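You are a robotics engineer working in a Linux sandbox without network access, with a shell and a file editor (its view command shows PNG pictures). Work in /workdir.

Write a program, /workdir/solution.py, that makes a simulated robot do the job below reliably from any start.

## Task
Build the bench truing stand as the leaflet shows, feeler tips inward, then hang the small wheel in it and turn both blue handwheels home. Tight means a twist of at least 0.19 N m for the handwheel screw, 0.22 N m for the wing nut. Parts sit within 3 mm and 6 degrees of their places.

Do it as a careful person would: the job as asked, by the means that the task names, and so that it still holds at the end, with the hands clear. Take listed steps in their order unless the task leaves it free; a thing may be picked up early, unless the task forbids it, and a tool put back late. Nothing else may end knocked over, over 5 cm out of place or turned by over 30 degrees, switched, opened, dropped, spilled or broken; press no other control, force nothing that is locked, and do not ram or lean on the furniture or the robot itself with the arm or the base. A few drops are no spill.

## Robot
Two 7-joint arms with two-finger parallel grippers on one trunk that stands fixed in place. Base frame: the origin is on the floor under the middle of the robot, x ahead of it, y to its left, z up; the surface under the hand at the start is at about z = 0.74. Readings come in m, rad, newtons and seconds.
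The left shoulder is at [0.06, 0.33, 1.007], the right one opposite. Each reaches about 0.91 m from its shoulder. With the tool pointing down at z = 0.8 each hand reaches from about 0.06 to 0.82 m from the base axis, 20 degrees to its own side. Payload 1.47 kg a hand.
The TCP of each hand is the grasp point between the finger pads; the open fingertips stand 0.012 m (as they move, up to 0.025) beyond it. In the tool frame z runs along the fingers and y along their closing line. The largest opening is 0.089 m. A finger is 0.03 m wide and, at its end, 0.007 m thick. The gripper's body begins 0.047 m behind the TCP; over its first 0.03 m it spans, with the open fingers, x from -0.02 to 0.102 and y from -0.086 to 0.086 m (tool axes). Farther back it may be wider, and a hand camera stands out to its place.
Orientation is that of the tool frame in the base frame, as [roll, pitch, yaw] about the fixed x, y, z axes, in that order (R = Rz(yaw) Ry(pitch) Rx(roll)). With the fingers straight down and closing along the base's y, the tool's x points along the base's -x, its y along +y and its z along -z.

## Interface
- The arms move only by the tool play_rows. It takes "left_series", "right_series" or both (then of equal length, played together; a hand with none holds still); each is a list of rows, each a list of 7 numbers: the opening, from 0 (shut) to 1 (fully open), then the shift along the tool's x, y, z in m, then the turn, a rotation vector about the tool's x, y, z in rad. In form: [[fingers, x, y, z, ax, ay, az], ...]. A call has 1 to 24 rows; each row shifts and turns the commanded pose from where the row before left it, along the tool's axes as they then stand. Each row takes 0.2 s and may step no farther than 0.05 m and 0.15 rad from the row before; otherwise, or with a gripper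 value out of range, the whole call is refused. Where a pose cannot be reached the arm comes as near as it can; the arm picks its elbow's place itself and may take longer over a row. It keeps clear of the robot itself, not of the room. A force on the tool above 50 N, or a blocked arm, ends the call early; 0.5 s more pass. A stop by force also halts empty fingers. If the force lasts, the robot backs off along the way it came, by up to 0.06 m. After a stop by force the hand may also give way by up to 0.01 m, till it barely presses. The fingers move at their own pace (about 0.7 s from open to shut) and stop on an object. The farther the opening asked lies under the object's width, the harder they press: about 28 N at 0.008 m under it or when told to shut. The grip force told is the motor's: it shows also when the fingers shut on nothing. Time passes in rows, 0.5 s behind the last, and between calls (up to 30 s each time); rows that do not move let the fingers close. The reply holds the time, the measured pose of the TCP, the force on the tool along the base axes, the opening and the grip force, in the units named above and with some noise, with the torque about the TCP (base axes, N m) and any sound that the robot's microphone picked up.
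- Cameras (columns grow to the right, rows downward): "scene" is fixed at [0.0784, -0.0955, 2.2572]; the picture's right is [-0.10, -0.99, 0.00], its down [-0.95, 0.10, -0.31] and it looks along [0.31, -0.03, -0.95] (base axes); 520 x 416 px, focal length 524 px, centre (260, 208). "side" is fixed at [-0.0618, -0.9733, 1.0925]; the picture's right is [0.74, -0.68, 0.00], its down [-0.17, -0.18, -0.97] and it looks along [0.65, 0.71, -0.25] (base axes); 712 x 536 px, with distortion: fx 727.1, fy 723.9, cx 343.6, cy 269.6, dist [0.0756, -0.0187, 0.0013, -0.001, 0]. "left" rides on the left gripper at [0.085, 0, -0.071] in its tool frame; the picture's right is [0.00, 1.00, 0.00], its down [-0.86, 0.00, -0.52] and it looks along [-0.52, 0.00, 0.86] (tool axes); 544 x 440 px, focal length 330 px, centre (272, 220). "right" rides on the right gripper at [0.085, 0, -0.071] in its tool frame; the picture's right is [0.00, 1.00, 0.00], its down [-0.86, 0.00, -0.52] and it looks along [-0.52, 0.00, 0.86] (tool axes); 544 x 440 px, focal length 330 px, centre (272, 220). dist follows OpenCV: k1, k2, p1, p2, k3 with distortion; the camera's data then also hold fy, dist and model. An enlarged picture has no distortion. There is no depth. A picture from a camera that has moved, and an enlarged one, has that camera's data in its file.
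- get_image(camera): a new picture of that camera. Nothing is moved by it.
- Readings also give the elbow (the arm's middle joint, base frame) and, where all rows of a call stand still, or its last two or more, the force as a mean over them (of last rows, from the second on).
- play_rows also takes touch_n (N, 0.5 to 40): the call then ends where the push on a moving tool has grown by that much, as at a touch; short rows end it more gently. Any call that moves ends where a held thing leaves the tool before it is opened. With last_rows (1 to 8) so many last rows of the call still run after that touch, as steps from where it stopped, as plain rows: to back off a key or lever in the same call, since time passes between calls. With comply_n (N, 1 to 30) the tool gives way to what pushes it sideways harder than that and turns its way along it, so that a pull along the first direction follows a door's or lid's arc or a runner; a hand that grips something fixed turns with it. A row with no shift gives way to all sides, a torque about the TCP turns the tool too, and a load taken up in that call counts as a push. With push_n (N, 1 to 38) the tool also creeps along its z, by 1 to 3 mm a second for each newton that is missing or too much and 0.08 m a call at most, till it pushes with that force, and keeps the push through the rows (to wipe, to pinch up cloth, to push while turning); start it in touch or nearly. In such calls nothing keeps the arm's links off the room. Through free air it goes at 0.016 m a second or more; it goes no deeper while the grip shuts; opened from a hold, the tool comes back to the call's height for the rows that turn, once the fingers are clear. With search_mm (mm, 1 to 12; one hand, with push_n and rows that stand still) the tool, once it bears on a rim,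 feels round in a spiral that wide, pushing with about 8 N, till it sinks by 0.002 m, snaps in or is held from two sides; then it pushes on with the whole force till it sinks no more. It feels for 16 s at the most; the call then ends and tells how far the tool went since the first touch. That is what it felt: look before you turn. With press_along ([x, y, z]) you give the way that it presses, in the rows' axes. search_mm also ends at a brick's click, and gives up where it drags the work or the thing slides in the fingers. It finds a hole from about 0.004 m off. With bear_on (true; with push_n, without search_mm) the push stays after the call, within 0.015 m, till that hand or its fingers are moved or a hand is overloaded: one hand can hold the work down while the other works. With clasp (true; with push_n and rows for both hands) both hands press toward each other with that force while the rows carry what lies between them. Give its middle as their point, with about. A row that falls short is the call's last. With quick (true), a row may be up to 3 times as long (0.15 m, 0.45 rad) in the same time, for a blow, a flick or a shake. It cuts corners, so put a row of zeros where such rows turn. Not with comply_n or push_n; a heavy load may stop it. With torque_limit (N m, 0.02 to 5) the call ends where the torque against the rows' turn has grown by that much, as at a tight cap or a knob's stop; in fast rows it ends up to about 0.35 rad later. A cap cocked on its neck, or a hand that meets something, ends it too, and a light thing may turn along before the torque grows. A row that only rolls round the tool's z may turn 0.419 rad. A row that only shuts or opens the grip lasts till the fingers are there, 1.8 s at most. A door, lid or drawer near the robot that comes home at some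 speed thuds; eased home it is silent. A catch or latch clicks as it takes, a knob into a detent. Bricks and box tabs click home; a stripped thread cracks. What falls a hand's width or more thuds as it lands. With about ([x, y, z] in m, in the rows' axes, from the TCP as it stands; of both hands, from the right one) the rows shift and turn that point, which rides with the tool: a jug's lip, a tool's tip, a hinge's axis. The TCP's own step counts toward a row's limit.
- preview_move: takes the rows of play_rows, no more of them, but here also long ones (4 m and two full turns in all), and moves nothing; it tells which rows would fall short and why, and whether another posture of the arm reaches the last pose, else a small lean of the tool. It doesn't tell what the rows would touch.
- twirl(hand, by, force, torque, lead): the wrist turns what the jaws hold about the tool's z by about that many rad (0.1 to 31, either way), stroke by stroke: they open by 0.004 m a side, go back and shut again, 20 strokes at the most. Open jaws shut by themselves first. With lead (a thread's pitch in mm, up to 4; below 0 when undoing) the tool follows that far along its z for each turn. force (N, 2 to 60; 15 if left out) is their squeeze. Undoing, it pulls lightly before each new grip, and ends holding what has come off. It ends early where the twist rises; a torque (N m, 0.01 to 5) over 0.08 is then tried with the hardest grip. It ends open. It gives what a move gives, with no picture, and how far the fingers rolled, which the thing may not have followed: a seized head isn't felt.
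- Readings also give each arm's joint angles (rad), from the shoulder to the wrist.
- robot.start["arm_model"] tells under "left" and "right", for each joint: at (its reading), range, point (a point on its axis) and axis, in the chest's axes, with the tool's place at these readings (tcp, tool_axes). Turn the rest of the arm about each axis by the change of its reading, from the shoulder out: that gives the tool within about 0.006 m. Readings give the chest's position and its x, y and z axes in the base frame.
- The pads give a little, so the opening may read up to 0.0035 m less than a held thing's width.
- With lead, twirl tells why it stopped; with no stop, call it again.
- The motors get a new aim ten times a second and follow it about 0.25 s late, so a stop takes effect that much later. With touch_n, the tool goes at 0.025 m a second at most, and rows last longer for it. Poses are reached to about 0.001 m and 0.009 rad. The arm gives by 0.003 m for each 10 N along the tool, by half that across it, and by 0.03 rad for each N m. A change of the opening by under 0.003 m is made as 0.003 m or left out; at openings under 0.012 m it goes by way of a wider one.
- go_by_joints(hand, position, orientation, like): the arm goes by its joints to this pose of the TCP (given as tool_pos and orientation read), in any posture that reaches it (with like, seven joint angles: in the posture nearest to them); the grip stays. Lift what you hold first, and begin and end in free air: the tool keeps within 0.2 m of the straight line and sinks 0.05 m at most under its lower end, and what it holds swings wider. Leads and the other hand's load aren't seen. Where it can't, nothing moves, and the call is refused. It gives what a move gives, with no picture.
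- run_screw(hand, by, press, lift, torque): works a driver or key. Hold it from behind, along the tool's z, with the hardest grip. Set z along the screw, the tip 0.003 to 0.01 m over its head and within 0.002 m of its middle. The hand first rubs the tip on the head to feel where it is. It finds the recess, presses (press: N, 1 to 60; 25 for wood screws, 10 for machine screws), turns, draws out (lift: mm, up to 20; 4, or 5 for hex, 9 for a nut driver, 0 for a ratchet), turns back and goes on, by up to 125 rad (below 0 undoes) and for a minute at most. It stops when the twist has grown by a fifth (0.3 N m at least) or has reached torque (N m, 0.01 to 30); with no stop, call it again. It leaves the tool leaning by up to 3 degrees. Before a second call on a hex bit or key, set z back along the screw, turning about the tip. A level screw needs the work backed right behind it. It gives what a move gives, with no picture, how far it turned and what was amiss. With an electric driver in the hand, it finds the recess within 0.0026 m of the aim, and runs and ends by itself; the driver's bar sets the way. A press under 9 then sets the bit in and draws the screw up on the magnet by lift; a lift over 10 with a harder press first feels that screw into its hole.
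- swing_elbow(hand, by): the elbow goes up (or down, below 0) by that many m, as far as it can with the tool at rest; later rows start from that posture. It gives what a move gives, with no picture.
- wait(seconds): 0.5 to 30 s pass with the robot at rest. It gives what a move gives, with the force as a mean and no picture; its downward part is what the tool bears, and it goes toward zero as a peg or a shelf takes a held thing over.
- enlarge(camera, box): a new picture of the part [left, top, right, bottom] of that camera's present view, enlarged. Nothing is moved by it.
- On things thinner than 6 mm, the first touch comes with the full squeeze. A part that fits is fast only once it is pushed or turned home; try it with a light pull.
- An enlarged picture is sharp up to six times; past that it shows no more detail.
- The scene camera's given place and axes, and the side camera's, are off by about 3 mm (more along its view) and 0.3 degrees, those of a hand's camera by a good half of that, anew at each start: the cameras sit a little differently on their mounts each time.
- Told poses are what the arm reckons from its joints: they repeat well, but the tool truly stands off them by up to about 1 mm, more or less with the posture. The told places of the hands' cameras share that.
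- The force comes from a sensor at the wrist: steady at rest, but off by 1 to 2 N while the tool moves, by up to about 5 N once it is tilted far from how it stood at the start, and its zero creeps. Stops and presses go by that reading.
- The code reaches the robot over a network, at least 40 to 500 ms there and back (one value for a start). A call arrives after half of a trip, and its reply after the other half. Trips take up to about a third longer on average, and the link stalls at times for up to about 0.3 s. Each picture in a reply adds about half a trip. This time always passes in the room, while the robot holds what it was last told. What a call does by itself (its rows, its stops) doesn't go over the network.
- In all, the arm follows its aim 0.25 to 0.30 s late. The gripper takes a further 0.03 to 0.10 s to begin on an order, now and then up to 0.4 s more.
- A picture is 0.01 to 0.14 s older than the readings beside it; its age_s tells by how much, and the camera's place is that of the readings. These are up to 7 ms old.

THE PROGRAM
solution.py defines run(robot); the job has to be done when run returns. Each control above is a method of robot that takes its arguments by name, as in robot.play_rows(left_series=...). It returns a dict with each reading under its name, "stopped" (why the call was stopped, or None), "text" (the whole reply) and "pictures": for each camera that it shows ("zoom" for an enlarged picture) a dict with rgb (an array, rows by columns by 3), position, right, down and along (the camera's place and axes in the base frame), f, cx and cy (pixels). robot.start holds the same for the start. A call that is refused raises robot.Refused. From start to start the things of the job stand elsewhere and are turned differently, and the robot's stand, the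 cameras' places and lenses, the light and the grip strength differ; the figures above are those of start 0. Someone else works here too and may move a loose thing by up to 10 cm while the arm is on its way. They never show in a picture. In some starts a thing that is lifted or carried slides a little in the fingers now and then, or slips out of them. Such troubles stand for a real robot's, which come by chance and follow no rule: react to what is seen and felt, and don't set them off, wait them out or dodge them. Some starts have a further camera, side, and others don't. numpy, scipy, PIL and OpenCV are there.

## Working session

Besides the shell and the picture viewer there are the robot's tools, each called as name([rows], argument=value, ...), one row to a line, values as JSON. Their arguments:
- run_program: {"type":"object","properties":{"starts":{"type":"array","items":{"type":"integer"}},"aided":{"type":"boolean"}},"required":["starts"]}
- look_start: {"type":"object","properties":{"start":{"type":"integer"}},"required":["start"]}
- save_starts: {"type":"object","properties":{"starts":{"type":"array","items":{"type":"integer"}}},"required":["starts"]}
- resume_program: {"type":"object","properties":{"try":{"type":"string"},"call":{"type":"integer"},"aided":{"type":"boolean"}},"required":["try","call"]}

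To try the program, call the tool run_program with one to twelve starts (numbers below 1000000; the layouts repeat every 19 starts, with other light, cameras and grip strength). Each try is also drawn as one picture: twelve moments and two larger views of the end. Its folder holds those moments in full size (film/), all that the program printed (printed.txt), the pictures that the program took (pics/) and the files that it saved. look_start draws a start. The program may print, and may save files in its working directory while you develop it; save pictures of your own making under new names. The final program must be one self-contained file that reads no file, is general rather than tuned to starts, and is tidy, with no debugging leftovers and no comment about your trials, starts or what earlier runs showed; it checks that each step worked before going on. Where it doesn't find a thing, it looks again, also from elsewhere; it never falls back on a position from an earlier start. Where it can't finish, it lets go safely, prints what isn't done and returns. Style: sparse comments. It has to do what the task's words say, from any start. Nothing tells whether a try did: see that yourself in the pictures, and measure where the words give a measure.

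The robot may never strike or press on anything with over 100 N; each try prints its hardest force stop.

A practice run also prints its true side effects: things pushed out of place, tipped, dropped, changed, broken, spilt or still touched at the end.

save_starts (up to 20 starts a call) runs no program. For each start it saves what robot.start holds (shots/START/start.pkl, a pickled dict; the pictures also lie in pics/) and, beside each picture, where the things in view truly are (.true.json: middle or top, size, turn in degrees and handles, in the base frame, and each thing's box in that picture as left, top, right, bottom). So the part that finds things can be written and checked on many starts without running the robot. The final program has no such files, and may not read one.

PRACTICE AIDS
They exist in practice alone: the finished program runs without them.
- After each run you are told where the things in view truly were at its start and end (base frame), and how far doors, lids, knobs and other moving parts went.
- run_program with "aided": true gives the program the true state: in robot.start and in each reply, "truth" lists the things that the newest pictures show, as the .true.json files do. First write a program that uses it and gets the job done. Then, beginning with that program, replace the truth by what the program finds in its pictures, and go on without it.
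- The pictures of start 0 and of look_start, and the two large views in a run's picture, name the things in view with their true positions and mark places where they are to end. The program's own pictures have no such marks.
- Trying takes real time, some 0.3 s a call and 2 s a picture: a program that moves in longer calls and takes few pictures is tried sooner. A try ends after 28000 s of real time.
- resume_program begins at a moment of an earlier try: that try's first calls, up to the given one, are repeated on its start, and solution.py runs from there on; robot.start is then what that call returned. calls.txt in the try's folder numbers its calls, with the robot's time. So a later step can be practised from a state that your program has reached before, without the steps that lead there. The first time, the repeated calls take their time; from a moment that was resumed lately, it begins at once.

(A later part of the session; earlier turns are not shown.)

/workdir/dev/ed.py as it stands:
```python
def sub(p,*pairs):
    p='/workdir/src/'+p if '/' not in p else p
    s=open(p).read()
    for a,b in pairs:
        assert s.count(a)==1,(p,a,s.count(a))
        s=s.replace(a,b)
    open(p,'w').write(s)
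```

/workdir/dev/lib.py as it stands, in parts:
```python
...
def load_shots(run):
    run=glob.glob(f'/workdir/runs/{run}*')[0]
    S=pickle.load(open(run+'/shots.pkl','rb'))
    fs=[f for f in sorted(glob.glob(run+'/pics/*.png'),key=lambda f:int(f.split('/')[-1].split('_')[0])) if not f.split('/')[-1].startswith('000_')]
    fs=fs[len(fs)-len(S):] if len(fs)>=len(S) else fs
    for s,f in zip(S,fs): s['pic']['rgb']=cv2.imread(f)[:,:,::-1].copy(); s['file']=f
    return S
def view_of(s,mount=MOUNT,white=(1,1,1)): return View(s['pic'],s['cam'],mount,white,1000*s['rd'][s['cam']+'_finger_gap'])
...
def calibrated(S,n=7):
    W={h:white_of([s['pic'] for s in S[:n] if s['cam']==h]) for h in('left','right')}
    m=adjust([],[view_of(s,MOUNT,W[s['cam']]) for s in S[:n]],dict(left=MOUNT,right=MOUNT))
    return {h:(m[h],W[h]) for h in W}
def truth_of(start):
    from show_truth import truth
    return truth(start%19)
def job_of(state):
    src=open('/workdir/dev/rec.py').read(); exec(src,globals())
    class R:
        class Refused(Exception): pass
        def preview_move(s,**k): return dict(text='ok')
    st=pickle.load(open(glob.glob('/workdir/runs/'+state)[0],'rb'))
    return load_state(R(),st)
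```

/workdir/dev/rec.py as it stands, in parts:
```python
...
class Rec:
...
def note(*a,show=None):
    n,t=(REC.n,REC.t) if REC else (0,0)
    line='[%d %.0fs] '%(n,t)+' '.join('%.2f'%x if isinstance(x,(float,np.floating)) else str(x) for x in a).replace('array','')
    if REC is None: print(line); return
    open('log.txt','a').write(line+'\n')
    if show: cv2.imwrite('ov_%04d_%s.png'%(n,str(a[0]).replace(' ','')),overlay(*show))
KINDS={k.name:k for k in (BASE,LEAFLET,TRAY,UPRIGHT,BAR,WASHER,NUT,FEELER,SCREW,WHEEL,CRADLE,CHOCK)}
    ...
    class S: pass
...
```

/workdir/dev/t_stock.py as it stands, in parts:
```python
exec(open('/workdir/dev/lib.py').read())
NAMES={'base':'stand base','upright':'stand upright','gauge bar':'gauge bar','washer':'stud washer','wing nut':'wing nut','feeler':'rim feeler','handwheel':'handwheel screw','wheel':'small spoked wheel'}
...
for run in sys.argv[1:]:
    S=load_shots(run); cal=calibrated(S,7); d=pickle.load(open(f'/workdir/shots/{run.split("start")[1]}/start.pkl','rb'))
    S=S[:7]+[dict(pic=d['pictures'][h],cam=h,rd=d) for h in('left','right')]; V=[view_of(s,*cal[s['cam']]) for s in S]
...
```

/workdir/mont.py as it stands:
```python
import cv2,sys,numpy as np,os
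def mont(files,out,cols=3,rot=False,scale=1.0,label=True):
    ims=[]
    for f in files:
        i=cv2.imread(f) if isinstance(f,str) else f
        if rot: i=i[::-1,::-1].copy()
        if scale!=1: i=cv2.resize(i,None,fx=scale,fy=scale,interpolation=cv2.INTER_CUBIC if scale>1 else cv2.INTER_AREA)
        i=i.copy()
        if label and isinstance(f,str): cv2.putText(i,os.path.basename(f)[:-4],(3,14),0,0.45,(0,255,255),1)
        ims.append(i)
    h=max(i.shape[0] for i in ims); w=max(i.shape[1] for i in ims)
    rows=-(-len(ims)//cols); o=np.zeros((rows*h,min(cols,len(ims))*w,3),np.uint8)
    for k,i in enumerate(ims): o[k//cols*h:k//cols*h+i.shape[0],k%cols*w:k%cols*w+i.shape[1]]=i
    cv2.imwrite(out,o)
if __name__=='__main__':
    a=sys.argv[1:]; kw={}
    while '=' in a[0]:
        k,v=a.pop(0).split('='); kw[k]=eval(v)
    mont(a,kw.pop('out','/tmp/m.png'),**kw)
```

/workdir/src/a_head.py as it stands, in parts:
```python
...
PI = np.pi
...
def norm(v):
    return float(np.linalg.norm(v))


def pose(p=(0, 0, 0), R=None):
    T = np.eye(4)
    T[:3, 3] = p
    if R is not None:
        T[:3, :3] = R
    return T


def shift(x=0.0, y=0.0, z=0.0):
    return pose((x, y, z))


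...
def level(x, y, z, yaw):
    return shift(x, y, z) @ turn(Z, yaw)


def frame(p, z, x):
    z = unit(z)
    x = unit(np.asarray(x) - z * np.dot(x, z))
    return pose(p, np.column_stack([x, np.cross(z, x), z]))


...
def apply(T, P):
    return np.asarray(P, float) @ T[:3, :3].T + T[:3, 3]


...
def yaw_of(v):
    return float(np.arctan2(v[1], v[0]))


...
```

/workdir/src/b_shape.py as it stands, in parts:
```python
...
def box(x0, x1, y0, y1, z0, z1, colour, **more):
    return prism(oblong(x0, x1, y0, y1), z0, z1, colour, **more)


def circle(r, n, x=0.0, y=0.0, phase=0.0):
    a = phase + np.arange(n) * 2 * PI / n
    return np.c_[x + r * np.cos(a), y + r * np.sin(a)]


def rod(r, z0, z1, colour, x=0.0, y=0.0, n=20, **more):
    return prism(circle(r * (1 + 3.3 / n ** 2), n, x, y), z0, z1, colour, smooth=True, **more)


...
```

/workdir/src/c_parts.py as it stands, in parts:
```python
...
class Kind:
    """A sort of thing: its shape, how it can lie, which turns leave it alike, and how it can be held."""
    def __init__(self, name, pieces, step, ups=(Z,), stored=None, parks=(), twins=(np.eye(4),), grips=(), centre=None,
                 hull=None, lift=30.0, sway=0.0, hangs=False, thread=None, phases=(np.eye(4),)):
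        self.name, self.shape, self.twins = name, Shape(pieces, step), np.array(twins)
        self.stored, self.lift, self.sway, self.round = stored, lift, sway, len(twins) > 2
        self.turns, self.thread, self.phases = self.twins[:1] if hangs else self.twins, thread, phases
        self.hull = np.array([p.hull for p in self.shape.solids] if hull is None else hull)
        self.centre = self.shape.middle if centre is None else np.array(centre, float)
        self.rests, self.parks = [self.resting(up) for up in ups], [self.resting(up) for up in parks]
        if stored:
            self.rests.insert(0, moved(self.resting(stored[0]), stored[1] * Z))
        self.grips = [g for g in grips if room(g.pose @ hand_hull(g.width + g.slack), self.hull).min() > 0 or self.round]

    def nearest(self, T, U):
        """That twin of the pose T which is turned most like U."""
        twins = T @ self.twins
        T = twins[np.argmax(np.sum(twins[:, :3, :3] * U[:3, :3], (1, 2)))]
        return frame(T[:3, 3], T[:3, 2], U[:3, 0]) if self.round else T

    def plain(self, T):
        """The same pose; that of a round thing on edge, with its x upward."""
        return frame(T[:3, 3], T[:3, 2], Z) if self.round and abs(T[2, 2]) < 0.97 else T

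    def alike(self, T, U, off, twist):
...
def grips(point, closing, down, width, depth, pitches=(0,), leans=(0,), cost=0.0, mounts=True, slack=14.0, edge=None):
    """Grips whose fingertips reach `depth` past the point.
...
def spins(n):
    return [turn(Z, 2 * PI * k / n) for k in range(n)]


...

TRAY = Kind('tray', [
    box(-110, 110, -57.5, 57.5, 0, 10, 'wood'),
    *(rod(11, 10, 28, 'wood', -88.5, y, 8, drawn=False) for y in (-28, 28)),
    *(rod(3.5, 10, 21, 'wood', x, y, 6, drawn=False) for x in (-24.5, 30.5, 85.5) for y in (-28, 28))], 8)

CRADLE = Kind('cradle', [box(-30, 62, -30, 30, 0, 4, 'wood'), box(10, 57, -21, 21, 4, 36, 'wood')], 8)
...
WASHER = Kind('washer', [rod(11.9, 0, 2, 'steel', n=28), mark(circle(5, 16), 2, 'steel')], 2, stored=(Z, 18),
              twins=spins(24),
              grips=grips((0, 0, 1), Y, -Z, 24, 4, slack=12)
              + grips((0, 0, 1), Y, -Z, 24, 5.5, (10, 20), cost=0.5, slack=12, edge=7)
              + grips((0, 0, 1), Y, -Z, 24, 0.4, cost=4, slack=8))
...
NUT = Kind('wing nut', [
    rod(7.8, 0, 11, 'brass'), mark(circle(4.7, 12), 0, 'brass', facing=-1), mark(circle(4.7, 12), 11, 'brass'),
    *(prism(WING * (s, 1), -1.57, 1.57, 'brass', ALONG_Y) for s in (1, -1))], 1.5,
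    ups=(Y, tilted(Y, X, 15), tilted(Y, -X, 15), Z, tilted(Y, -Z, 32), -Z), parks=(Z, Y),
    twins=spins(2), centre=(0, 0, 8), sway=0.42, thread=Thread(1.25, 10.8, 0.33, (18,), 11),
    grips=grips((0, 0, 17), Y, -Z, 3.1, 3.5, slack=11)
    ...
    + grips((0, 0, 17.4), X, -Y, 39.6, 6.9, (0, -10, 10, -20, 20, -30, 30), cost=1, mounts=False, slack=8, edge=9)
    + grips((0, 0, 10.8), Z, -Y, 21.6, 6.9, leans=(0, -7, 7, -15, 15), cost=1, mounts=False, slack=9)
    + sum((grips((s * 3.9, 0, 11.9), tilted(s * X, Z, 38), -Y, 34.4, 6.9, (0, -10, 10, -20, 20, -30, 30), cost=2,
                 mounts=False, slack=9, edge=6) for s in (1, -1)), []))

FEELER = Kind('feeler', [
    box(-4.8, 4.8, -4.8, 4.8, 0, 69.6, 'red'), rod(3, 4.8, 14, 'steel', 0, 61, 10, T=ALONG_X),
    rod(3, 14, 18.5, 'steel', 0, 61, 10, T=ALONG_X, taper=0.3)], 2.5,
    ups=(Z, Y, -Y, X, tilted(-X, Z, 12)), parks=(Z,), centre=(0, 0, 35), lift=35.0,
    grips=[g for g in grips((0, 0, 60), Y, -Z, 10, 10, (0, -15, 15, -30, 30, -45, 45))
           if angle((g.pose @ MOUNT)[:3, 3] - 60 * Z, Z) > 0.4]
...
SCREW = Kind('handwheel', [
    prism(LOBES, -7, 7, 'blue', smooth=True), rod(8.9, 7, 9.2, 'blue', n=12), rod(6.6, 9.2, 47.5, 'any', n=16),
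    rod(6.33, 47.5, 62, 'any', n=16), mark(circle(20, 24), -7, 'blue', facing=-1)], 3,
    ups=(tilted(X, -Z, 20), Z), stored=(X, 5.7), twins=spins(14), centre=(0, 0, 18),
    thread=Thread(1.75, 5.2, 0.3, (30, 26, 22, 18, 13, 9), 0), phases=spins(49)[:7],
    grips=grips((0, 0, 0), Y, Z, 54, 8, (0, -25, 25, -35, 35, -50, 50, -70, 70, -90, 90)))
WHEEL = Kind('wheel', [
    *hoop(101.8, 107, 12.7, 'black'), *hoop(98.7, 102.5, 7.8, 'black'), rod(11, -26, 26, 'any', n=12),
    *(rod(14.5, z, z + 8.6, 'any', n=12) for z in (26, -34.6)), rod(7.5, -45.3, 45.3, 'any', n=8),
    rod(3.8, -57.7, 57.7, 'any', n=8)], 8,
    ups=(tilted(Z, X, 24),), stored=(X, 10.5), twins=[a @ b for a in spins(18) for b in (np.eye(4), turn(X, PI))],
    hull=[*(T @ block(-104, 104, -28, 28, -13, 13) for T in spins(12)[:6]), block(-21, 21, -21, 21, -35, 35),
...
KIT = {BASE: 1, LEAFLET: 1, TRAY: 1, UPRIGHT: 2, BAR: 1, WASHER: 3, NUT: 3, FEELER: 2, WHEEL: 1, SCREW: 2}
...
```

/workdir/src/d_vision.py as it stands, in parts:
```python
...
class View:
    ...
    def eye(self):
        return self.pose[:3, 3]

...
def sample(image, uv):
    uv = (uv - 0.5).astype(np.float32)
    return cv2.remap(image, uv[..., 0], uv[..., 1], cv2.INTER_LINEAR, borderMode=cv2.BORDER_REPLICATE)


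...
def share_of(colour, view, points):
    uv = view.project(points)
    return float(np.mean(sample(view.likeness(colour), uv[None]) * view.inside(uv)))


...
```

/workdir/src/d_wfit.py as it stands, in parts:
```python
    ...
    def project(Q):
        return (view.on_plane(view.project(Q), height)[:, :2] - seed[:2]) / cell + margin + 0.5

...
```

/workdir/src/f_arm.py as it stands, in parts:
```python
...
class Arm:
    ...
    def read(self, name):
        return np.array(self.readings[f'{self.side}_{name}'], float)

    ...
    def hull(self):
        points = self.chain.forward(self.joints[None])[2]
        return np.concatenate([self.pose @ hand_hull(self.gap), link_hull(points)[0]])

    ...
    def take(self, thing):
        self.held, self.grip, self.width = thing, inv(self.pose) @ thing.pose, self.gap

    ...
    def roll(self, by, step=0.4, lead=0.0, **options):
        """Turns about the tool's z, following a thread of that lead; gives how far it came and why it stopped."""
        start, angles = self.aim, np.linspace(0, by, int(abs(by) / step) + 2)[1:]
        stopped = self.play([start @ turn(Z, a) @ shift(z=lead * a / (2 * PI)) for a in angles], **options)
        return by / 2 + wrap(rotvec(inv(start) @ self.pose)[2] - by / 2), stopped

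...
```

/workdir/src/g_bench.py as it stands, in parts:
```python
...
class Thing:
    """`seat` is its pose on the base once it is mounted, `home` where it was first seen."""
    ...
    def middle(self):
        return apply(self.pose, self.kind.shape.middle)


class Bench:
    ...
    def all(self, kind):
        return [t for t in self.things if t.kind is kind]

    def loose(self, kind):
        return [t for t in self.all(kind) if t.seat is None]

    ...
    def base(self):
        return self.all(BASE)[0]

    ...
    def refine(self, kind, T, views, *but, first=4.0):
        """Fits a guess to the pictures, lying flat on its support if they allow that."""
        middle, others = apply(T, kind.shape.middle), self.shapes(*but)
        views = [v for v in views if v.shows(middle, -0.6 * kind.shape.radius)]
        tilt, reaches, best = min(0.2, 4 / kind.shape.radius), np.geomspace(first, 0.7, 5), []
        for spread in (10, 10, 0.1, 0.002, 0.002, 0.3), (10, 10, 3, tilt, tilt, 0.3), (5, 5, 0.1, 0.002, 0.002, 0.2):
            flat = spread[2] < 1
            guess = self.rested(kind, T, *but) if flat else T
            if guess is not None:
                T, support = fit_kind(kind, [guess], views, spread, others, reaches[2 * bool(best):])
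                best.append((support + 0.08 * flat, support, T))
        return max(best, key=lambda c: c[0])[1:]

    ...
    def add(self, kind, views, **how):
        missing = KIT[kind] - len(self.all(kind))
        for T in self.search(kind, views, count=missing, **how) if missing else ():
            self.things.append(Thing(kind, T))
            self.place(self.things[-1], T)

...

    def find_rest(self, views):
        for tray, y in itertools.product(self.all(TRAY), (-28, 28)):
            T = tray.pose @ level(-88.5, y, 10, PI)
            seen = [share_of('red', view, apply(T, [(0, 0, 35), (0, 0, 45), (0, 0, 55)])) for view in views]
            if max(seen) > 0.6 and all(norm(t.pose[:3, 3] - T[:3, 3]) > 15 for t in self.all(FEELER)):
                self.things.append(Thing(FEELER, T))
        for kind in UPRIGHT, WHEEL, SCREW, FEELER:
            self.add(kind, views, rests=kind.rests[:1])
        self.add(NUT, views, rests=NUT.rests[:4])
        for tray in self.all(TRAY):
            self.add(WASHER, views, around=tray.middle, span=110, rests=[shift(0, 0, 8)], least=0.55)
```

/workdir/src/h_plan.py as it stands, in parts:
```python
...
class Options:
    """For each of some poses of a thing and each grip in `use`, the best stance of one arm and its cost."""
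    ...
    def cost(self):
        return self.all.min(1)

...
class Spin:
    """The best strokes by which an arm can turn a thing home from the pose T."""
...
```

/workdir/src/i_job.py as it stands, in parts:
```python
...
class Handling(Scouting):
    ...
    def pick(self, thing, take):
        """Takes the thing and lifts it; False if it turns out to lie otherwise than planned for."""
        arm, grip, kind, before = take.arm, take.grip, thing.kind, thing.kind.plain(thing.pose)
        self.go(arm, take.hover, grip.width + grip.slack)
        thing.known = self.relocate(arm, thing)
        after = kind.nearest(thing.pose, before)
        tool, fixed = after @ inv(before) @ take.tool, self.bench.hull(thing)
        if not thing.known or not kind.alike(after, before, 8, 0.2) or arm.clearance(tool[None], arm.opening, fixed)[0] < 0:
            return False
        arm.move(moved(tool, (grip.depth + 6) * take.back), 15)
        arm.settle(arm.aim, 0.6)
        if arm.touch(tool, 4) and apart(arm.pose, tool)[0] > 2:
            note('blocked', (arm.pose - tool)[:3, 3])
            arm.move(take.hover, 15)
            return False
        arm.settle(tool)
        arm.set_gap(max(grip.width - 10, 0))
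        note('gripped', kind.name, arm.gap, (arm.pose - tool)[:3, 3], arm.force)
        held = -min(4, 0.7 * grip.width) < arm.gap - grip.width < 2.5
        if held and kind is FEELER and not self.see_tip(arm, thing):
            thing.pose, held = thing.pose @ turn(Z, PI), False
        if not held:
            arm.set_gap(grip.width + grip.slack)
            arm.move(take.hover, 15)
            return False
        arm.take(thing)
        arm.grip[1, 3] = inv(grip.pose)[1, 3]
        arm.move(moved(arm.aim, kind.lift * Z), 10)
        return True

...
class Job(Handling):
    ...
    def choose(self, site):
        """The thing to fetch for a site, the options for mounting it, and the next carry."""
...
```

View /workdir/runs/024_start11/film.png

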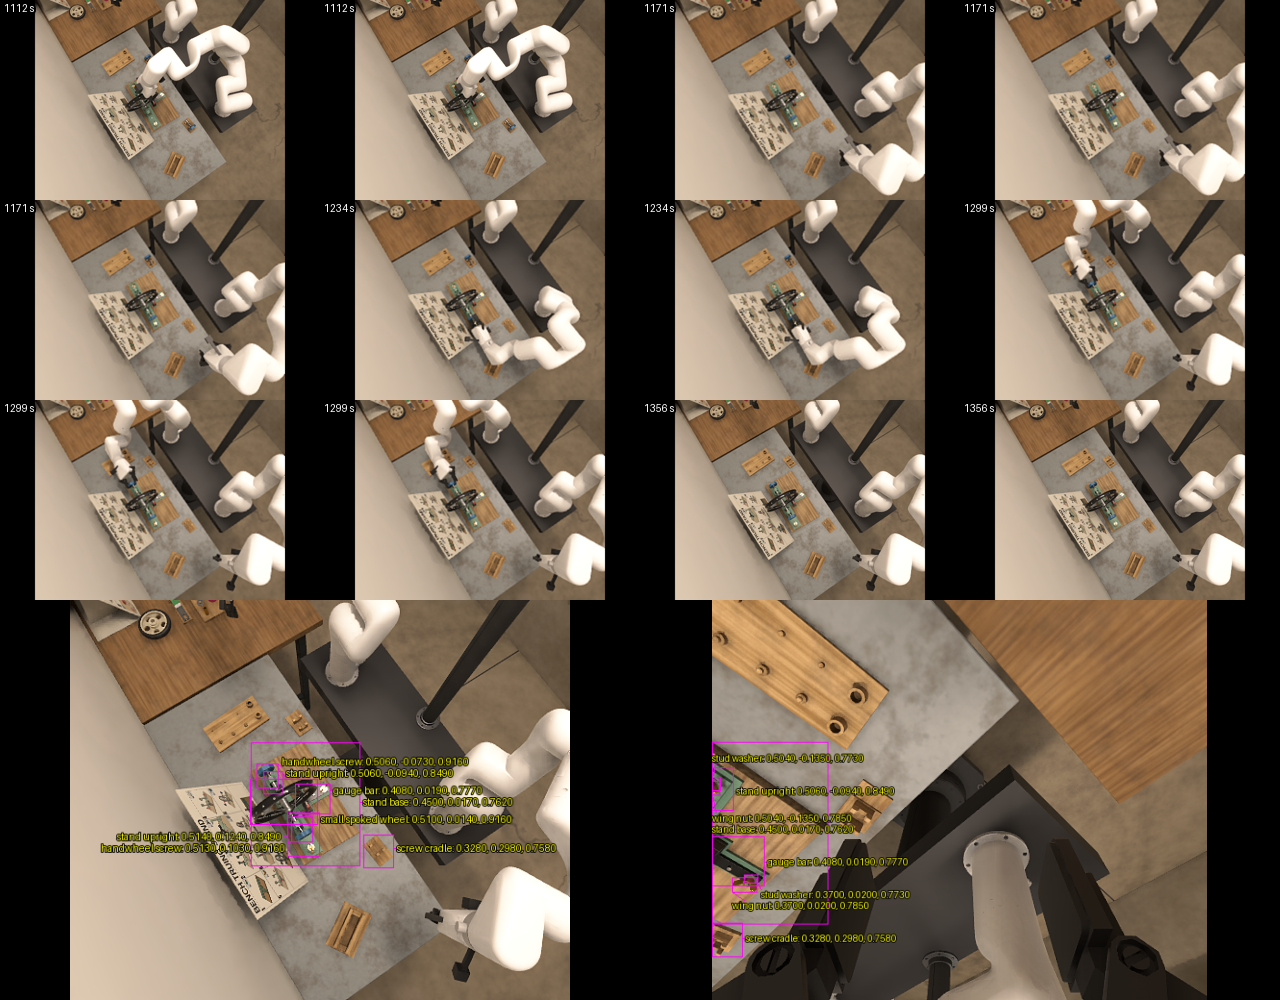

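```bash
cd /workdir; ls /tmp/stock_* 2>/dev/null | wc -l; cat dev/t_stock.py; cat > dev/t_plan.py <<'EOF'
exec(open('/workdir/dev/lib.py').read()); exec(open('/workdir/dev/rec.py').read(),globals())
class Rb:
    class Refused(Exception): pass
def job_for(run):
    d=pickle.load(open(f'/workdir/shots/{run.split("start")[1]}/start.pkl','rb')); rb=Rb(); rb.start=d
    job=Job(rb); job.bench.things=[Thing(KINDS[n],T) for n,T in pickle.load(open('/workdir/dev/stock/%s.pkl'%run,'rb'))]
    return job
def dry(job,stop=99):
    B=job.bench; out=[]
    for k,site in enumerate(job.sites):
        if k==stop: break
        goal=B.base.pose@site.seat; kind=site.kind; o=kind.name[:2]+':'; th=None
        if not B.loose(kind): out.append('none'); continue
        for _ in range(4):
            try: th,E,(take,put,place)=job.choose(site)
            except Trouble as e: o+='FAIL'; th=B.loose(kind)[0]; break
            g=kind.grips.index(take.grip); o+=take.arm.side[0].upper()+str(g)
            if put is None: o+='(%.0f)'%E[job.arms.index(take.arm)].cost[0,g]; break
            th.pose=place
        th.seat=site.seat@(shift(0,0,-11) if kind is NUT else shift(0,0,-5) if kind is WASHER else np.eye(4)); th.pose=B.base.pose@th.seat
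        if kind is SCREW: o+='s%.0f'%min(Spin(a,kind,goal,B.hull(th)).least for a in job.arms)
        out.append(o)
    return out
if __name__=='__main__':
  for run in sys.argv[1:]:
    t0=time.time(); out=dry(job_for(run)); print(run[9:],'%.0fs'%(time.time()-t0),' '.join(out),flush=True)
EOF
```

```text
14
exec(open('/workdir/dev/lib.py').read())
NAMES={'base':'stand base','upright':'stand upright','gauge bar':'gauge bar','washer':'stud washer','wing nut':'wing nut','feeler':'rim feeler','handwheel':'handwheel screw','wheel':'small spoked wheel'}
ims=[]
for run in sys.argv[1:]:
    S=load_shots(run); cal=calibrated(S,7); d=pickle.load(open(f'/workdir/shots/{run.split("start")[1]}/start.pkl','rb'))
    S=S[:7]+[dict(pic=d['pictures'][h],cam=h,rd=d) for h in('left','right')]; V=[view_of(s,*cal[s['cam']]) for s in S]
    B=Bench(); t=time.time(); B.find_large(V); adjust(B.things,V,{h:cal[h][0] for h in cal}); B.find_rest(V); tr=truth_of(int(run.split('start')[1]))
    print(run,'%.1fs'%(time.time()-t))
    o=[]
    for n,N in NAMES.items():
        for x in tr:
            if x['name']==N:
                d=min([t.middle-1000*np.array(x['centre']) for t in B.things if t.kind.name==n]+[np.full(3,999)],key=norm)
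                if norm(d)>3.9: o.append('%s(%.0f %.0f %.0f)'%(n[:5],*d))
    if o: print('   OFF',' '.join(o))
    ims=[overlay(v,B.shapes()) for v in V]
    pickle.dump([(t.kind.name,t.pose) for t in B.things],open('/tmp/stock_%s.pkl'%run,'wb'))
mont(ims,'/tmp/m.png',cols=4,scale=.65)
```

```bash
cd /workdir; mkdir -p dev/stock; sed -i "s#/tmp/stock_%s.pkl#/workdir/dev/stock/%s.pkl#" dev/t_stock.py; R=$(ls runs | grep -E '^00[78]_'); A=$(echo $R | cut -d' ' -f1-7); B=$(echo $R | cut -d' ' -f8-); export OMP_NUM_THREADS=1 OPENBLAS_NUM_THREADS=1; (python3 dev/t_stock.py $A > /tmp/o1 2>&1; python3 dev/t_plan.py $A >> /tmp/o1 2>&1) & (python3 dev/t_stock.py $B > /tmp/o2 2>&1; python3 dev/t_plan.py $B >> /tmp/o2 2>&1); wait; cat /tmp/o1 /tmp/o2
```

```text
007_start0 25.7s
   OFF gauge(4 -2 -5) washe(-52 0 -0) feele(9 7 -1)
007_start1 20.5s
   OFF feele(-7 -0 -0) feele(-7 -0 -0)
007_start2 18.1s
   OFF washe(-55 -1 -0)
007_start3 22.8s
   OFF washe(-55 1 -0)
008_start10 22.1s
   OFF washe(-53 1 0)
008_start11 18.1s
   OFF washe(-54 -4 -0)
008_start12 21.5s
   OFF feele(-5 0 -2) feele(-5 0 -2)
0 4s up:L3(0) up:R4(0) ga:R9(6) wa:R2(1) wa:R4(1) none wi:R29R0(4) wi:R28R0(5) wi:R3L0(3) fe:R4(6) fe:R4(7) wh:FAIL ha:L15(0)s2 ha:R19(0)s1
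1 10s up:L1(0) up:R4(0) ga:R9(3) wa:R3(1) wa:R0(1) wa:R1(1) wi:R26R3R0(4) wi:R22R3L0(4) wi:R3L0(3) fe:L5(7) fe:R2L4(6) wh:L5(2) ha:L11(0)s1 ha:L19(0)s2
2 7s up:L3(0) up:R4(0) ga:R1(2) wa:L4(2) wa:R2(1) none wi:R3L0(5) wi:L3L0(4) wi:R23L3R0(3) fe:R4(6) fe:R4(8) wh:L1(4) ha:L11(0)s1 ha:L19(0)s1
3 5s up:L5(0) up:R4(0) ga:R0(1) wa:R2(1) wa:R0(1) none wi:R28R0(4) wi:R29L0(4) wi:R29L0(3) fe:R4(6) fe:R4(8) wh:L9(1) ha:R19(0)s1 ha:R11(0)s1
10 5s up:L3(0) up:R4(0) ga:R0(1) wa:R5(2) wa:R2(1) none wi:R29L0(5) wi:R28R0(5) wi:R28L0(3) fe:R4(6) fe:R4(7) wh:FAIL ha:L16(0)s1 ha:R19(0)s1
11 6s up:L3(0) up:R4(0) ga:R0(1) wa:R4(1) wa:R0(1) none wi:R3R0(4) wi:R3L0(4) wi:R29R0(3) fe:R4(6) fe:R0L4(6) wh:L5(3) ha:L14(0)s1 ha:L19(0)s1
12 12s up:L3(0) up:R4(0) ga:R0(1) wa:R4(3) wa:R2(1) wa:R1(1) wi:R3L0(5) wi:FAIL wi:FAIL fe:R4(6) fe:R4(8) wh:FAIL ha:L19(0)s1 ha:R14(0)s1
008_start13 26.3s
   OFF washe(-55 -9 -0)
008_start4 28.1s
   OFF washe(-54 -0 0)
008_start5 21.1s
   OFF washe(-55 -0 -0)
008_start6 21.8s
   OFF feele(-8 -0 -2) feele(-7 -0 -2) handw(-5 -0 -0)
008_start7 19.1s
   OFF washe(-53 9 0)
008_start8 18.4s
   OFF feele(-6 -3 -3) feele(-5 -3 -3)
008_start9 22.2s
   OFF feele(-7 0 -0) feele(-1 0 18)
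13 7s up:L3(0) up:R4(0) ga:R0(1) wa:R2(1) wa:R2(1) none wi:R18L3R0(4) wi:R29L0(4) wi:R3L0(3) fe:R4(6) fe:R4(8) wh:L3(2) ha:R19(0)s2 ha:L20(0)s1
4 9s up:L3(0) up:R4(0) ga:R1(2) wa:L5(2) wa:R2(1) none wi:R28L0(5) wi:R29L0(4) wi:FAIL fe:L5(7) fe:R0L4(6) wh:L9(2) ha:L16(0)s1 ha:L19(0)s2
5 4s up:L3(0) up:R4(0) ga:R1(3) wa:R1(1) wa:R0(1) none wi:R29R0(4) wi:R28L0(4) wi:R29R0(3) fe:R4(6) fe:R4(8) wh:L5(2) ha:R19(0)s1 ha:L19(0)s1
6 7s up:R4(0) up:L3(0) ga:R0(2) wa:R2(1) wa:R4(2) wa:R0(1) wi:R29L0(4) wi:R3R0(4) wi:FAIL fe:L4(6) fe:R4(6) wh:L3(0) ha:L19(0)s2 ha:L19(0)s0
7 8s up:L3(0) up:R4(0) ga:R0(1) wa:R0(1) wa:R0(1) none wi:L28R0(4) wi:R28L0(4) wi:FAIL fe:R4(6) fe:R4(8) wh:L5(2) ha:R19(0)s1 ha:R15(0)s1
8 14s up:L1(0) up:R4(0) ga:R0(1) wa:R4(1) wa:R1(1) wa:R0(1) wi:R29R0(4) wi:FAIL wi:FAIL fe:R4(6) fe:R5(7) wh:L2(1) ha:L16(0)s1 ha:L19(0)s1
9 4s up:R4(0) up:L3(0) ga:R0(3) wa:R0(1) wa:R4(2) wa:R4(1) wi:L28L0(4) wi:R28L0(5) wi:R29L0(3) fe:L4(6) fe:R4(6) wh:L3(0) ha:L19(0)s2 ha:L15(0)s1
```

```bash
cd /workdir; cat > /tmp/a.py <<'EOF'
__name__='x'; exec(open('/workdir/dev/t_plan.py').read())
import matplotlib
EOF
cat > dev/t_map.py <<'EOF'
__name__='x'; exec(open('/workdir/dev/t_plan.py').read())
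def topmap(job,extra=(),lo=(200,-700),hi=(950,600),k=0.5):
    im=np.full((int((hi[0]-lo[0])*k),int((hi[1]-lo[1])*k),3),255,np.uint8)
    C=np.array(list(itertools.product((-1,1),repeat=3)))
    def dr(M,col):
        P=apply(M,C); uv=np.c_[hi[1]-P[:,1],hi[0]-P[:,0]]*k
        cv2.polylines(im,[cv2.convexHull((uv*8).astype(np.int32))],True,col,1,cv2.LINE_AA,3)
    for t in job.bench.things:
        for M in t.pose@t.kind.hull: dr(M,(0,120,200) if t.kind is NUT else (0,0,220) if t.kind is FEELER else (90,90,90))
    for M in extra: dr(M,(255,0,0))
    return im
EOF
cat > /tmp/a.py <<'EOF'
exec(open('/workdir/dev/t_map.py').read())
ims=[]
for run in '007_start0 008_start10 008_start12 008_start4 008_start6 008_start7 008_start8'.split():
    job=job_for(run); dry(job,6); B=job.bench; o=[]
    for t in B.loose(NUT)+B.loose(WHEEL):
        c=np.array([Options(a,t.kind,[t.kind.plain(t.pose)],B.hull(t),t.kind.lift*Z).cost[0] for a in job.arms])
        o.append('%s %s yaw %.0f n=%d'%(t.kind.name[:2],t.middle.round()[:2],np.degrees(yaw_of(t.pose[:3,2])),np.isfinite(c).sum()))
    print(run,o); im=topmap(job); cv2.putText(im,run[9:],(5,20),0,.7,(0,0,0)); ims.append(im)
mont(ims[:1]+ims[2:],'/tmp/m.png',cols=2,scale=1)
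EOF
python3 /tmp/a.py
```

```text
007_start0 ['wi [ 558. -397.] yaw 9 n=7', 'wi [ 678. -585.] yaw -43 n=12', 'wi [ 781. -414.] yaw -123 n=8', 'wh [719. 304.] yaw 67 n=6']
008_start10 ['wi [ 535. -321.] yaw 118 n=11', 'wi [ 817. -288.] yaw -164 n=2', 'wi [ 785. -364.] yaw 106 n=5', 'wh [609. 417.] yaw 102 n=3']
008_start12 ['wi [ 692. -439.] yaw -47 n=14', 'wi [ 600. -273.] yaw 123 n=0', 'wi [ 813. -339.] yaw -169 n=0', 'wh [627. 469.] yaw 118 n=5']
008_start4 ['wi [ 672. -242.] yaw -160 n=5', 'wi [ 428. -224.] yaw 42 n=0', 'wi [ 648. -379.] yaw 103 n=15', 'wh [462. 528.] yaw 84 n=10']
008_start6 ['wi [ 485. -220.] yaw 135 n=10', 'wi [ 568. -396.] yaw 132 n=10', 'wi [ 706. -163.] yaw 143 n=0', 'wh [681. 489.] yaw 86 n=6']
008_start7 ['wi [ 449. -291.] yaw -159 n=13', 'wi [ 686. -504.] yaw -109 n=14', 'wi [ 713. -450.] yaw -79 n=0', 'wh [562. 372.] yaw 107 n=6']
008_start8 ['wi [ 687. -363.] yaw -168 n=0', 'wi [ 352. -467.] yaw -84 n=18', 'wi [ 457. -345.] yaw -10 n=0', 'wh [479. 470.] yaw 57 n=10']
```

View /tmp/m.png

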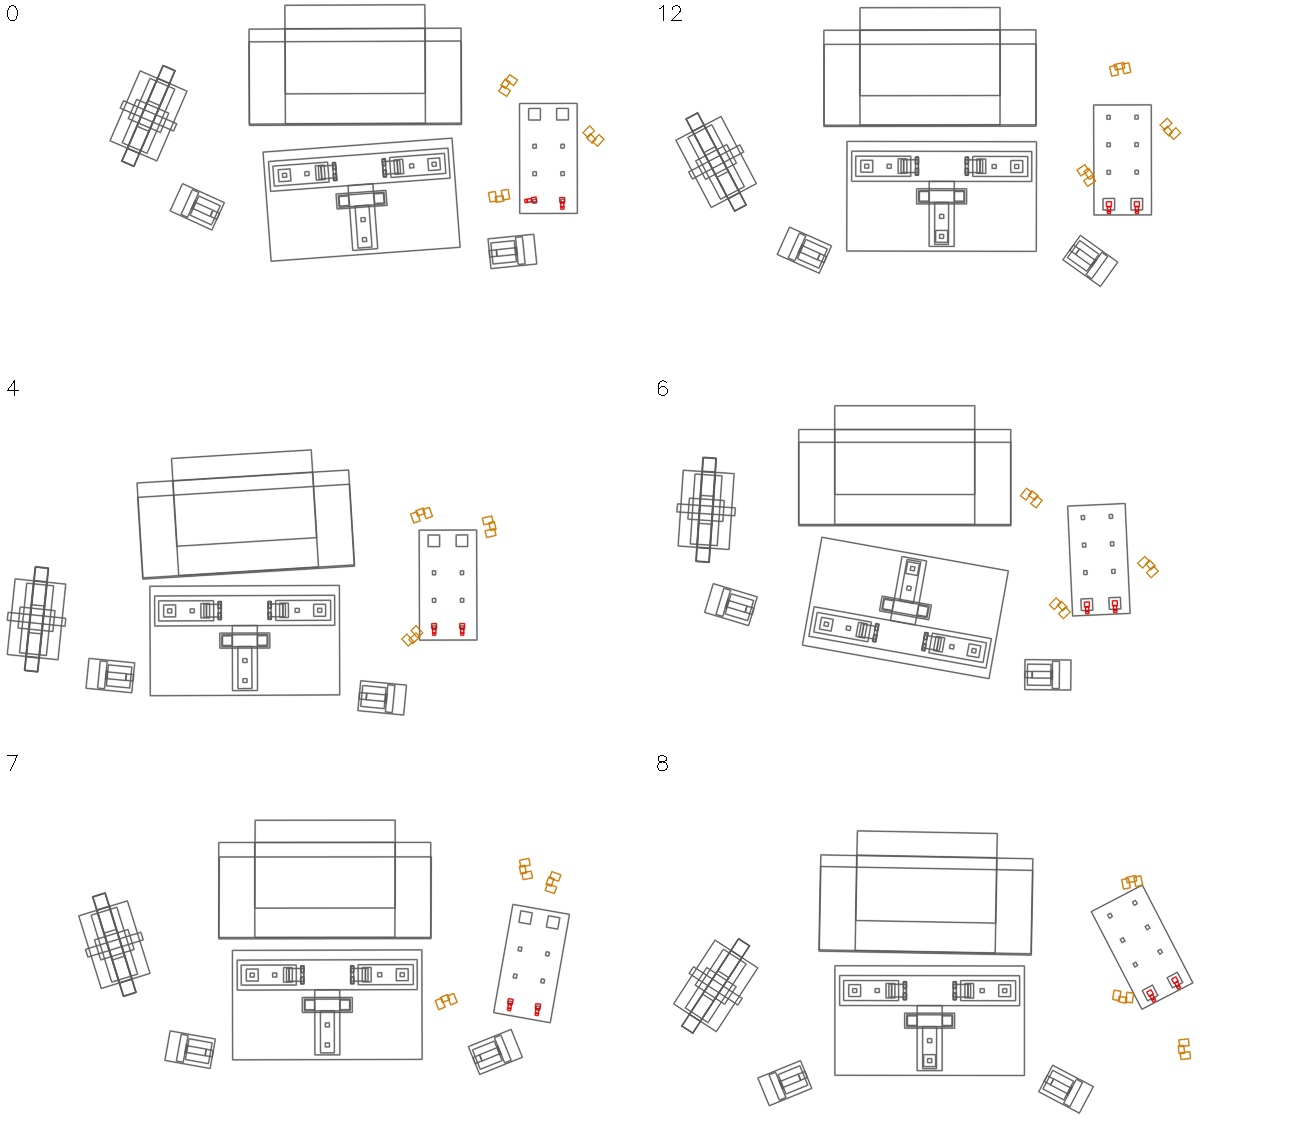

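```bash
cd /workdir; cat > /tmp/a.py <<'EOF'
exec(open('/workdir/dev/t_map.py').read())
ims=[]
for run in '007_start0 008_start12 008_start4 008_start6 008_start7 008_start8 008_start9 008_start11'.split():
    job=job_for(run); B=job.bench; S=load_shots(run); cal=calibrated(S,7); V=[view_of(s,*cal[s['cam']]) for s in S[:7]]
    T=B.all(TRAY)[0].pose; v=min(V,key=lambda v:norm(v.project(T[:3,3])-v.centre)+norm((v.eye-T[:3,3])[:2]))
    gx,gy=np.arange(-150,150,.5),np.arange(-100,100,.5); P=np.dstack([*np.meshgrid(gx,gy),np.full((len(gy),len(gx)),10.)])
    im=(255*np.clip(sample(v.image,v.project(apply(T,P)))/220,0,1)**0.8).astype(np.uint8)[:,:,::-1].copy()
    cv2.rectangle(im,(80,85),(520,315),(255,0,255),1)
    for x in (-88.5,-24.5,30.5,85.5):
        for y in (-28,28): cv2.circle(im,(int(300+2*x),int(200+2*y)),3,(255,0,0),-1)
    cv2.putText(im,run[9:],(5,20),0,.7,(0,0,0)); ims.append(im)
    tr=[x for x in truth_of(int(run[9:])) if 'board' in x['name']]; print(run,[(x['centre'],x['size'],x['yaw']) for x in tr],T[:3,3].round())
mont(ims,'/tmp/m.png',cols=3,scale=.75)
EOF
python3 /tmp/a.py
```

```text
007_start0 [] [ 634. -496.  737.]
008_start12 [] [ 631. -344.  738.]
008_start4 [] [ 531. -295.  740.]
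008_start6 [] [ 581. -297.  738.]
008_start7 [([0.523, -0.462, 0.754], [0.115, 0.22, 0.028], -100.0)] [ 524. -462.  740.]
008_start8 [] [ 556. -383.  737.]
008_start9 [] [ 579. -295.  740.]
008_start11 [([0.503, -0.365, 0.754], [0.115, 0.22, 0.028], -86.0)] [ 503. -365.  740.]
```

View /tmp/m.png

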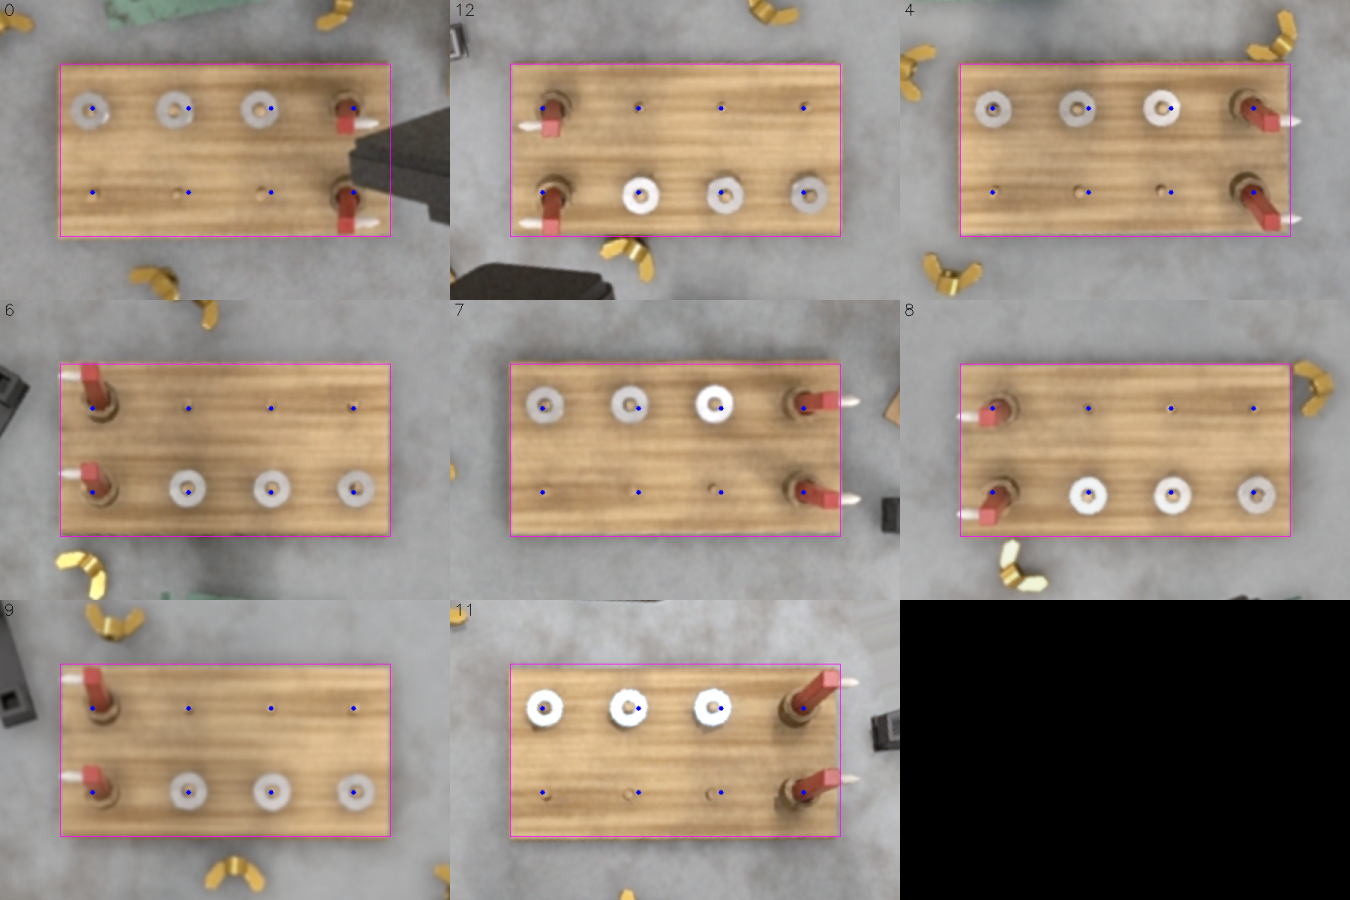

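```bash
cd /workdir; python3 - <<'EOF'
exec(open('/workdir/dev/ed.py').read())
sub('c_parts.py',
("self.twins[:1] if hangs else self.twins","self.twins[:2] if hangs else self.twins"),
('''        """The same pose; that of a round thing on edge, with its x upward."""
        return frame(T[:3, 3], T[:3, 2], Z) if self.round and abs(T[2, 2]) < 0.97 else T
''','''        """The pose, without the roll of a thing that lies on its side and is free to roll."""
        if self.round and abs(T[2, 2]) < 0.97:
            return frame(T[:3, 3], T[:3, 2], Z)
        return frame(T[:3, 3], T[:3, 2], T[:3, 0] * (1, 1, 0)) if self.sway and abs(T[2, 1]) > 0.7 else T
'''),
('''TRAY = Kind('tray', [
    box(-110, 110, -57.5, 57.5, 0, 10, 'wood'),
    *(rod(11, 10, 28, 'wood', -88.5, y, 8, drawn=False) for y in (-28, 28)),
    *(rod(3.5, 10, 21, 'wood', x, y, 6, drawn=False) for x in (-24.5, 30.5, 85.5) for y in (-28, 28))], 8)
''','''CUPS, PEGS = [(-82.5, y) for y in (-28, 28)], [(x, y) for x in (-25, 30, 85) for y in (-28, 28)]
TRAY = Kind('tray', [
    box(-110, 110, -57.5, 57.5, 0, 10, 'wood'), *(rod(11, 10, 28, 'wood', x, y, 8, drawn=False) for x, y in CUPS),
    *(rod(3.5, 10, 21, 'wood', x, y, 6, drawn=False) for x, y in PEGS)], 8)
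'''),
('''    + grips((0, 0, 10.8), Z, -Y, 21.6, 6.9, leans=(0, -7, 7, -15, 15), cost=1, mounts=False, slack=9)
''','''    + grips((0, 0, 10.8), Z, -Y, 21.6, 6.9, leans=(0, -7, 7, -15, 15), cost=1, mounts=False, slack=9)
    + grips((0, 0, 5.5), Z, -Y, 11, -3, leans=(0, -10, 10), cost=5, mounts=False, slack=8)
'''))
sub('g_bench.py',
('''            if guess is not None:
''','''            if guess is not None and (flat or kind.grips or not best):
'''),
('''        for tray, y in itertools.product(self.all(TRAY), (-28, 28)):
            T = tray.pose @ level(-88.5, y, 10, PI)
            seen = [share_of('red', view, apply(T, [(0, 0, 35), (0, 0, 45), (0, 0, 55)])) for view in views]
            if max(seen) > 0.6 and all(norm(t.pose[:3, 3] - T[:3, 3]) > 15 for t in self.all(FEELER)):
                self.things.append(Thing(FEELER, T))
''','''        for tray in self.all(TRAY):
            self.look_over(tray, views)
'''),
('''        for tray in self.all(TRAY):
            self.add(WASHER, views, around=tray.middle, span=110, rests=[shift(0, 0, 8)], least=0.55)''',''),
('''    def find_rest(self, views):
''','''    def look_over(self, tray, views):
        """Finds the feelers in the tray's cups and the washers on its pegs."""
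        def redness(T):
            return max(share_of('red', view, apply(T, np.outer((35, 45, 55), Z))) for view in views)

        def vacant(T):
            return all(norm((t.pose - T)[:2, 3]) > 15 for t in self.all(FEELER) + self.all(WASHER))

        cups = [level(x, y, 10, PI) for x, y in CUPS]
        tray.pose = max(tray.pose @ spins(2), key=lambda T: sum(redness(T @ cup) for cup in cups))
        self.things += [Thing(FEELER, T) for T in tray.pose @ cups if redness(T) > 0.6 and vacant(T)]
        pegs = [T for T in (tray.pose @ shift(x, y, 18) for x, y in PEGS) if vacant(T)]
        fits = sorted((self.refine(WASHER, T, views) for T in pegs), key=lambda c: -c[0])
        note('pegs', np.array([c[0] for c in fits]))
        self.things += [Thing(WASHER, T) for support, T in fits[:KIT[WASHER] - len(self.all(WASHER))] if support > 0.45]

    def find_rest(self, views):
'''))
sub('i_job.py',("after = kind.nearest(thing.pose, before)","after = kind.nearest(kind.plain(thing.pose), before)"))
EOF
sed -i "1s#.*#exec(open('/workdir/dev/lib.py').read()); exec(open('/workdir/dev/rec.py').read(),globals())#" dev/t_stock.py
cat > dev/both.sh <<'EOF'
R=$(ls /workdir/dev/stock | sed 's/.pkl//'); A=$(echo $R | tr ' ' '\n' | awk 'NR%2'); B=$(echo $R | tr ' ' '\n' | awk 'NR%2==0'); export OMP_NUM_THREADS=1 OPENBLAS_NUM_THREADS=1
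python3 /workdir/dev/$1 $A > /tmp/o1 2>&1 & python3 /workdir/dev/$1 $B > /tmp/o2 2>&1; wait; cat /tmp/o1 /tmp/o2
EOF
bash dev/both.sh t_stock.py | tr '\n' ' ' | sed 's/\[0 0s\]/\n/g'; echo; bash dev/both.sh t_plan.py
```

```text
 pegs [0.87 0.84 0.82 0.05 0.04 0.03] 007_start0 18.4s    OFF gauge(4 -2 -5) 
 pegs [0.85 0.83 0.81 0.04 0.04 0.04] 007_start2 16.0s 
 pegs [0.86 0.83 0.78 0.04 0.03 0.02] 008_start10 19.4s 
 pegs [0.88 0.87 0.83 0.04 0.04 0.03] 008_start12 17.8s 
 pegs [0.9  0.89 0.88 0.04 0.03 0.03] 008_start4 19.8s 
 pegs [0.9  0.88 0.84 0.04 0.03 0.03] 008_start6 22.3s    OFF handw(-5 -1 -0) 
 pegs [0.9  0.9  0.89 0.04 0.03 0.03] 008_start8 16.8s 
 pegs [0.88 0.85 0.84 0.03 0.03 0.02] 007_start1 19.5s 
 pegs [0.89 0.89 0.88 0.05 0.04 0.03] 007_start3 24.2s    OFF handw(3 -2 -0) 
 pegs [0.9  0.89 0.89 0.04 0.03 0.03] 008_start11 17.2s 
 pegs [0.9  0.9  0.88 0.03 0.03 0.02] 008_start13 25.4s 
 pegs [0.84 0.84 0.83 0.03 0.03 0.02] 008_start5 18.7s 
 pegs [0.91 0.9  0.89 0.04 0.04 0.03] 008_start7 18.0s 
 pegs [0.89 0.88 0.85 0.04 0.03 0.02] 008_start9 19.8s 
0 5s up:L3(0) up:R4(0) ga:R9(6) wa:R2(1) wa:R4(1) wa:R1(1) wi:R29R0(4) wi:R28R0(5) wi:R3L0(3) fe:R4(6) fe:R4(7) wh:L8(0) ha:L15(0)s2 ha:R19(0)s1
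2 8s up:L3(0) up:R4(0) ga:R1(2) wa:L4(2) wa:R2(1) wa:R1(1) wi:R3L0(5) wi:L3L0(4) wi:R23L3R0(3) fe:R4(6) fe:R4(8) wh:L3(0) ha:L15(0)s1 ha:L19(0)s1
10 4s up:L3(0) up:R4(0) ga:R0(1) wa:R5(2) wa:R2(1) wa:R1(1) wi:R29L0(5) wi:R28R0(5) wi:R28L0(3) fe:R4(6) fe:R4(7) wh:L3(0) ha:L16(0)s1 ha:R19(0)s1
12 8s up:L3(0) up:R4(0) ga:R0(1) wa:R5(4) wa:R2(1) wa:R0(1) wi:R41L3L0(5) wi:R28R0(5) wi:R3R0(3) fe:R4(6) fe:R4(8) wh:L3(0) ha:L19(0)s1 ha:R14(0)s1
4 7s up:L3(0) up:R4(0) ga:R1(2) wa:L5(2) wa:R2(1) wa:R0(1) wi:L41L3L0(5) wi:R28L0(4) wi:R29L0(3) fe:L5(7) fe:R0L4(6) wh:L3(0) ha:L15(0)s1 ha:L19(0)s2
6 8s up:R4(0) up:L3(0) ga:R0(2) wa:R2(1) wa:R4(2) wa:R1(1) wi:R29L0(4) wi:R3R0(4) wi:FAIL fe:L4(6) fe:R4(6) wh:L3(0) ha:L19(0)s2 ha:L19(0)s0
8 7s up:L1(0) up:R4(0) ga:R0(1) wa:R4(1) wa:R1(1) wa:R0(1) wi:R40L3R0(4) wi:R28L0(4) wi:R29L0(3) fe:R4(6) fe:R5(7) wh:L3(0) ha:L16(0)s1 ha:L19(0)s1
1 10s up:L1(0) up:R4(0) ga:R9(3) wa:R3(1) wa:R0(1) wa:R1(1) wi:R26R3R0(4) wi:R22R3L0(4) wi:R3L0(3) fe:L5(7) fe:R2L4(6) wh:L3(0) ha:L11(0)s1 ha:L19(0)s2
3 5s up:L5(0) up:R4(0) ga:R0(1) wa:R2(1) wa:R0(1) wa:R0(1) wi:R28R0(4) wi:R29L0(4) wi:R29L0(3) fe:R4(6) fe:R4(8) wh:L3(0) ha:R19(0)s1 ha:R11(0)s1
11 5s up:L3(0) up:R4(0) ga:R0(1) wa:R4(1) wa:R0(1) wa:R1(1) wi:R3R0(4) wi:R3L0(4) wi:R29R0(3) fe:R4(6) fe:R0L4(6) wh:L3(0) ha:L14(0)s1 ha:L19(0)s1
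13 7s up:L3(0) up:R4(0) ga:R0(1) wa:R2(1) wa:R2(1) wa:R4(1) wi:R18L3R0(4) wi:R29L0(4) wi:R3L0(3) fe:R4(6) fe:R4(8) wh:L3(0) ha:R19(0)s2 ha:L20(0)s1
5 6s up:L3(0) up:R4(0) ga:R1(3) wa:R0(1) wa:R1(1) wa:R1(1) wi:R29R0(4) wi:R28L0(4) wi:R29R0(3) fe:R4(6) fe:R4(8) wh:L3(0) ha:R20(0)s1 ha:L19(0)s1
7 11s up:L3(0) up:R4(0) ga:R0(1) wa:R2(1) wa:R0(1) wa:R0(1) wi:R2R3R0(4) wi:R28L0(4) wi:FAIL fe:R4(6) fe:R4(8) wh:L3(0) ha:R19(0)s1 ha:R15(0)s1
9 6s up:R4(0) up:L3(0) ga:R0(3) wa:R1(1) wa:R4(2) wa:R4(1) wi:L28L0(4) wi:R28L0(5) wi:R29L0(3) fe:L4(6) fe:R4(6) wh:L3(0) ha:L19(0)s2 ha:L15(0)s1
```

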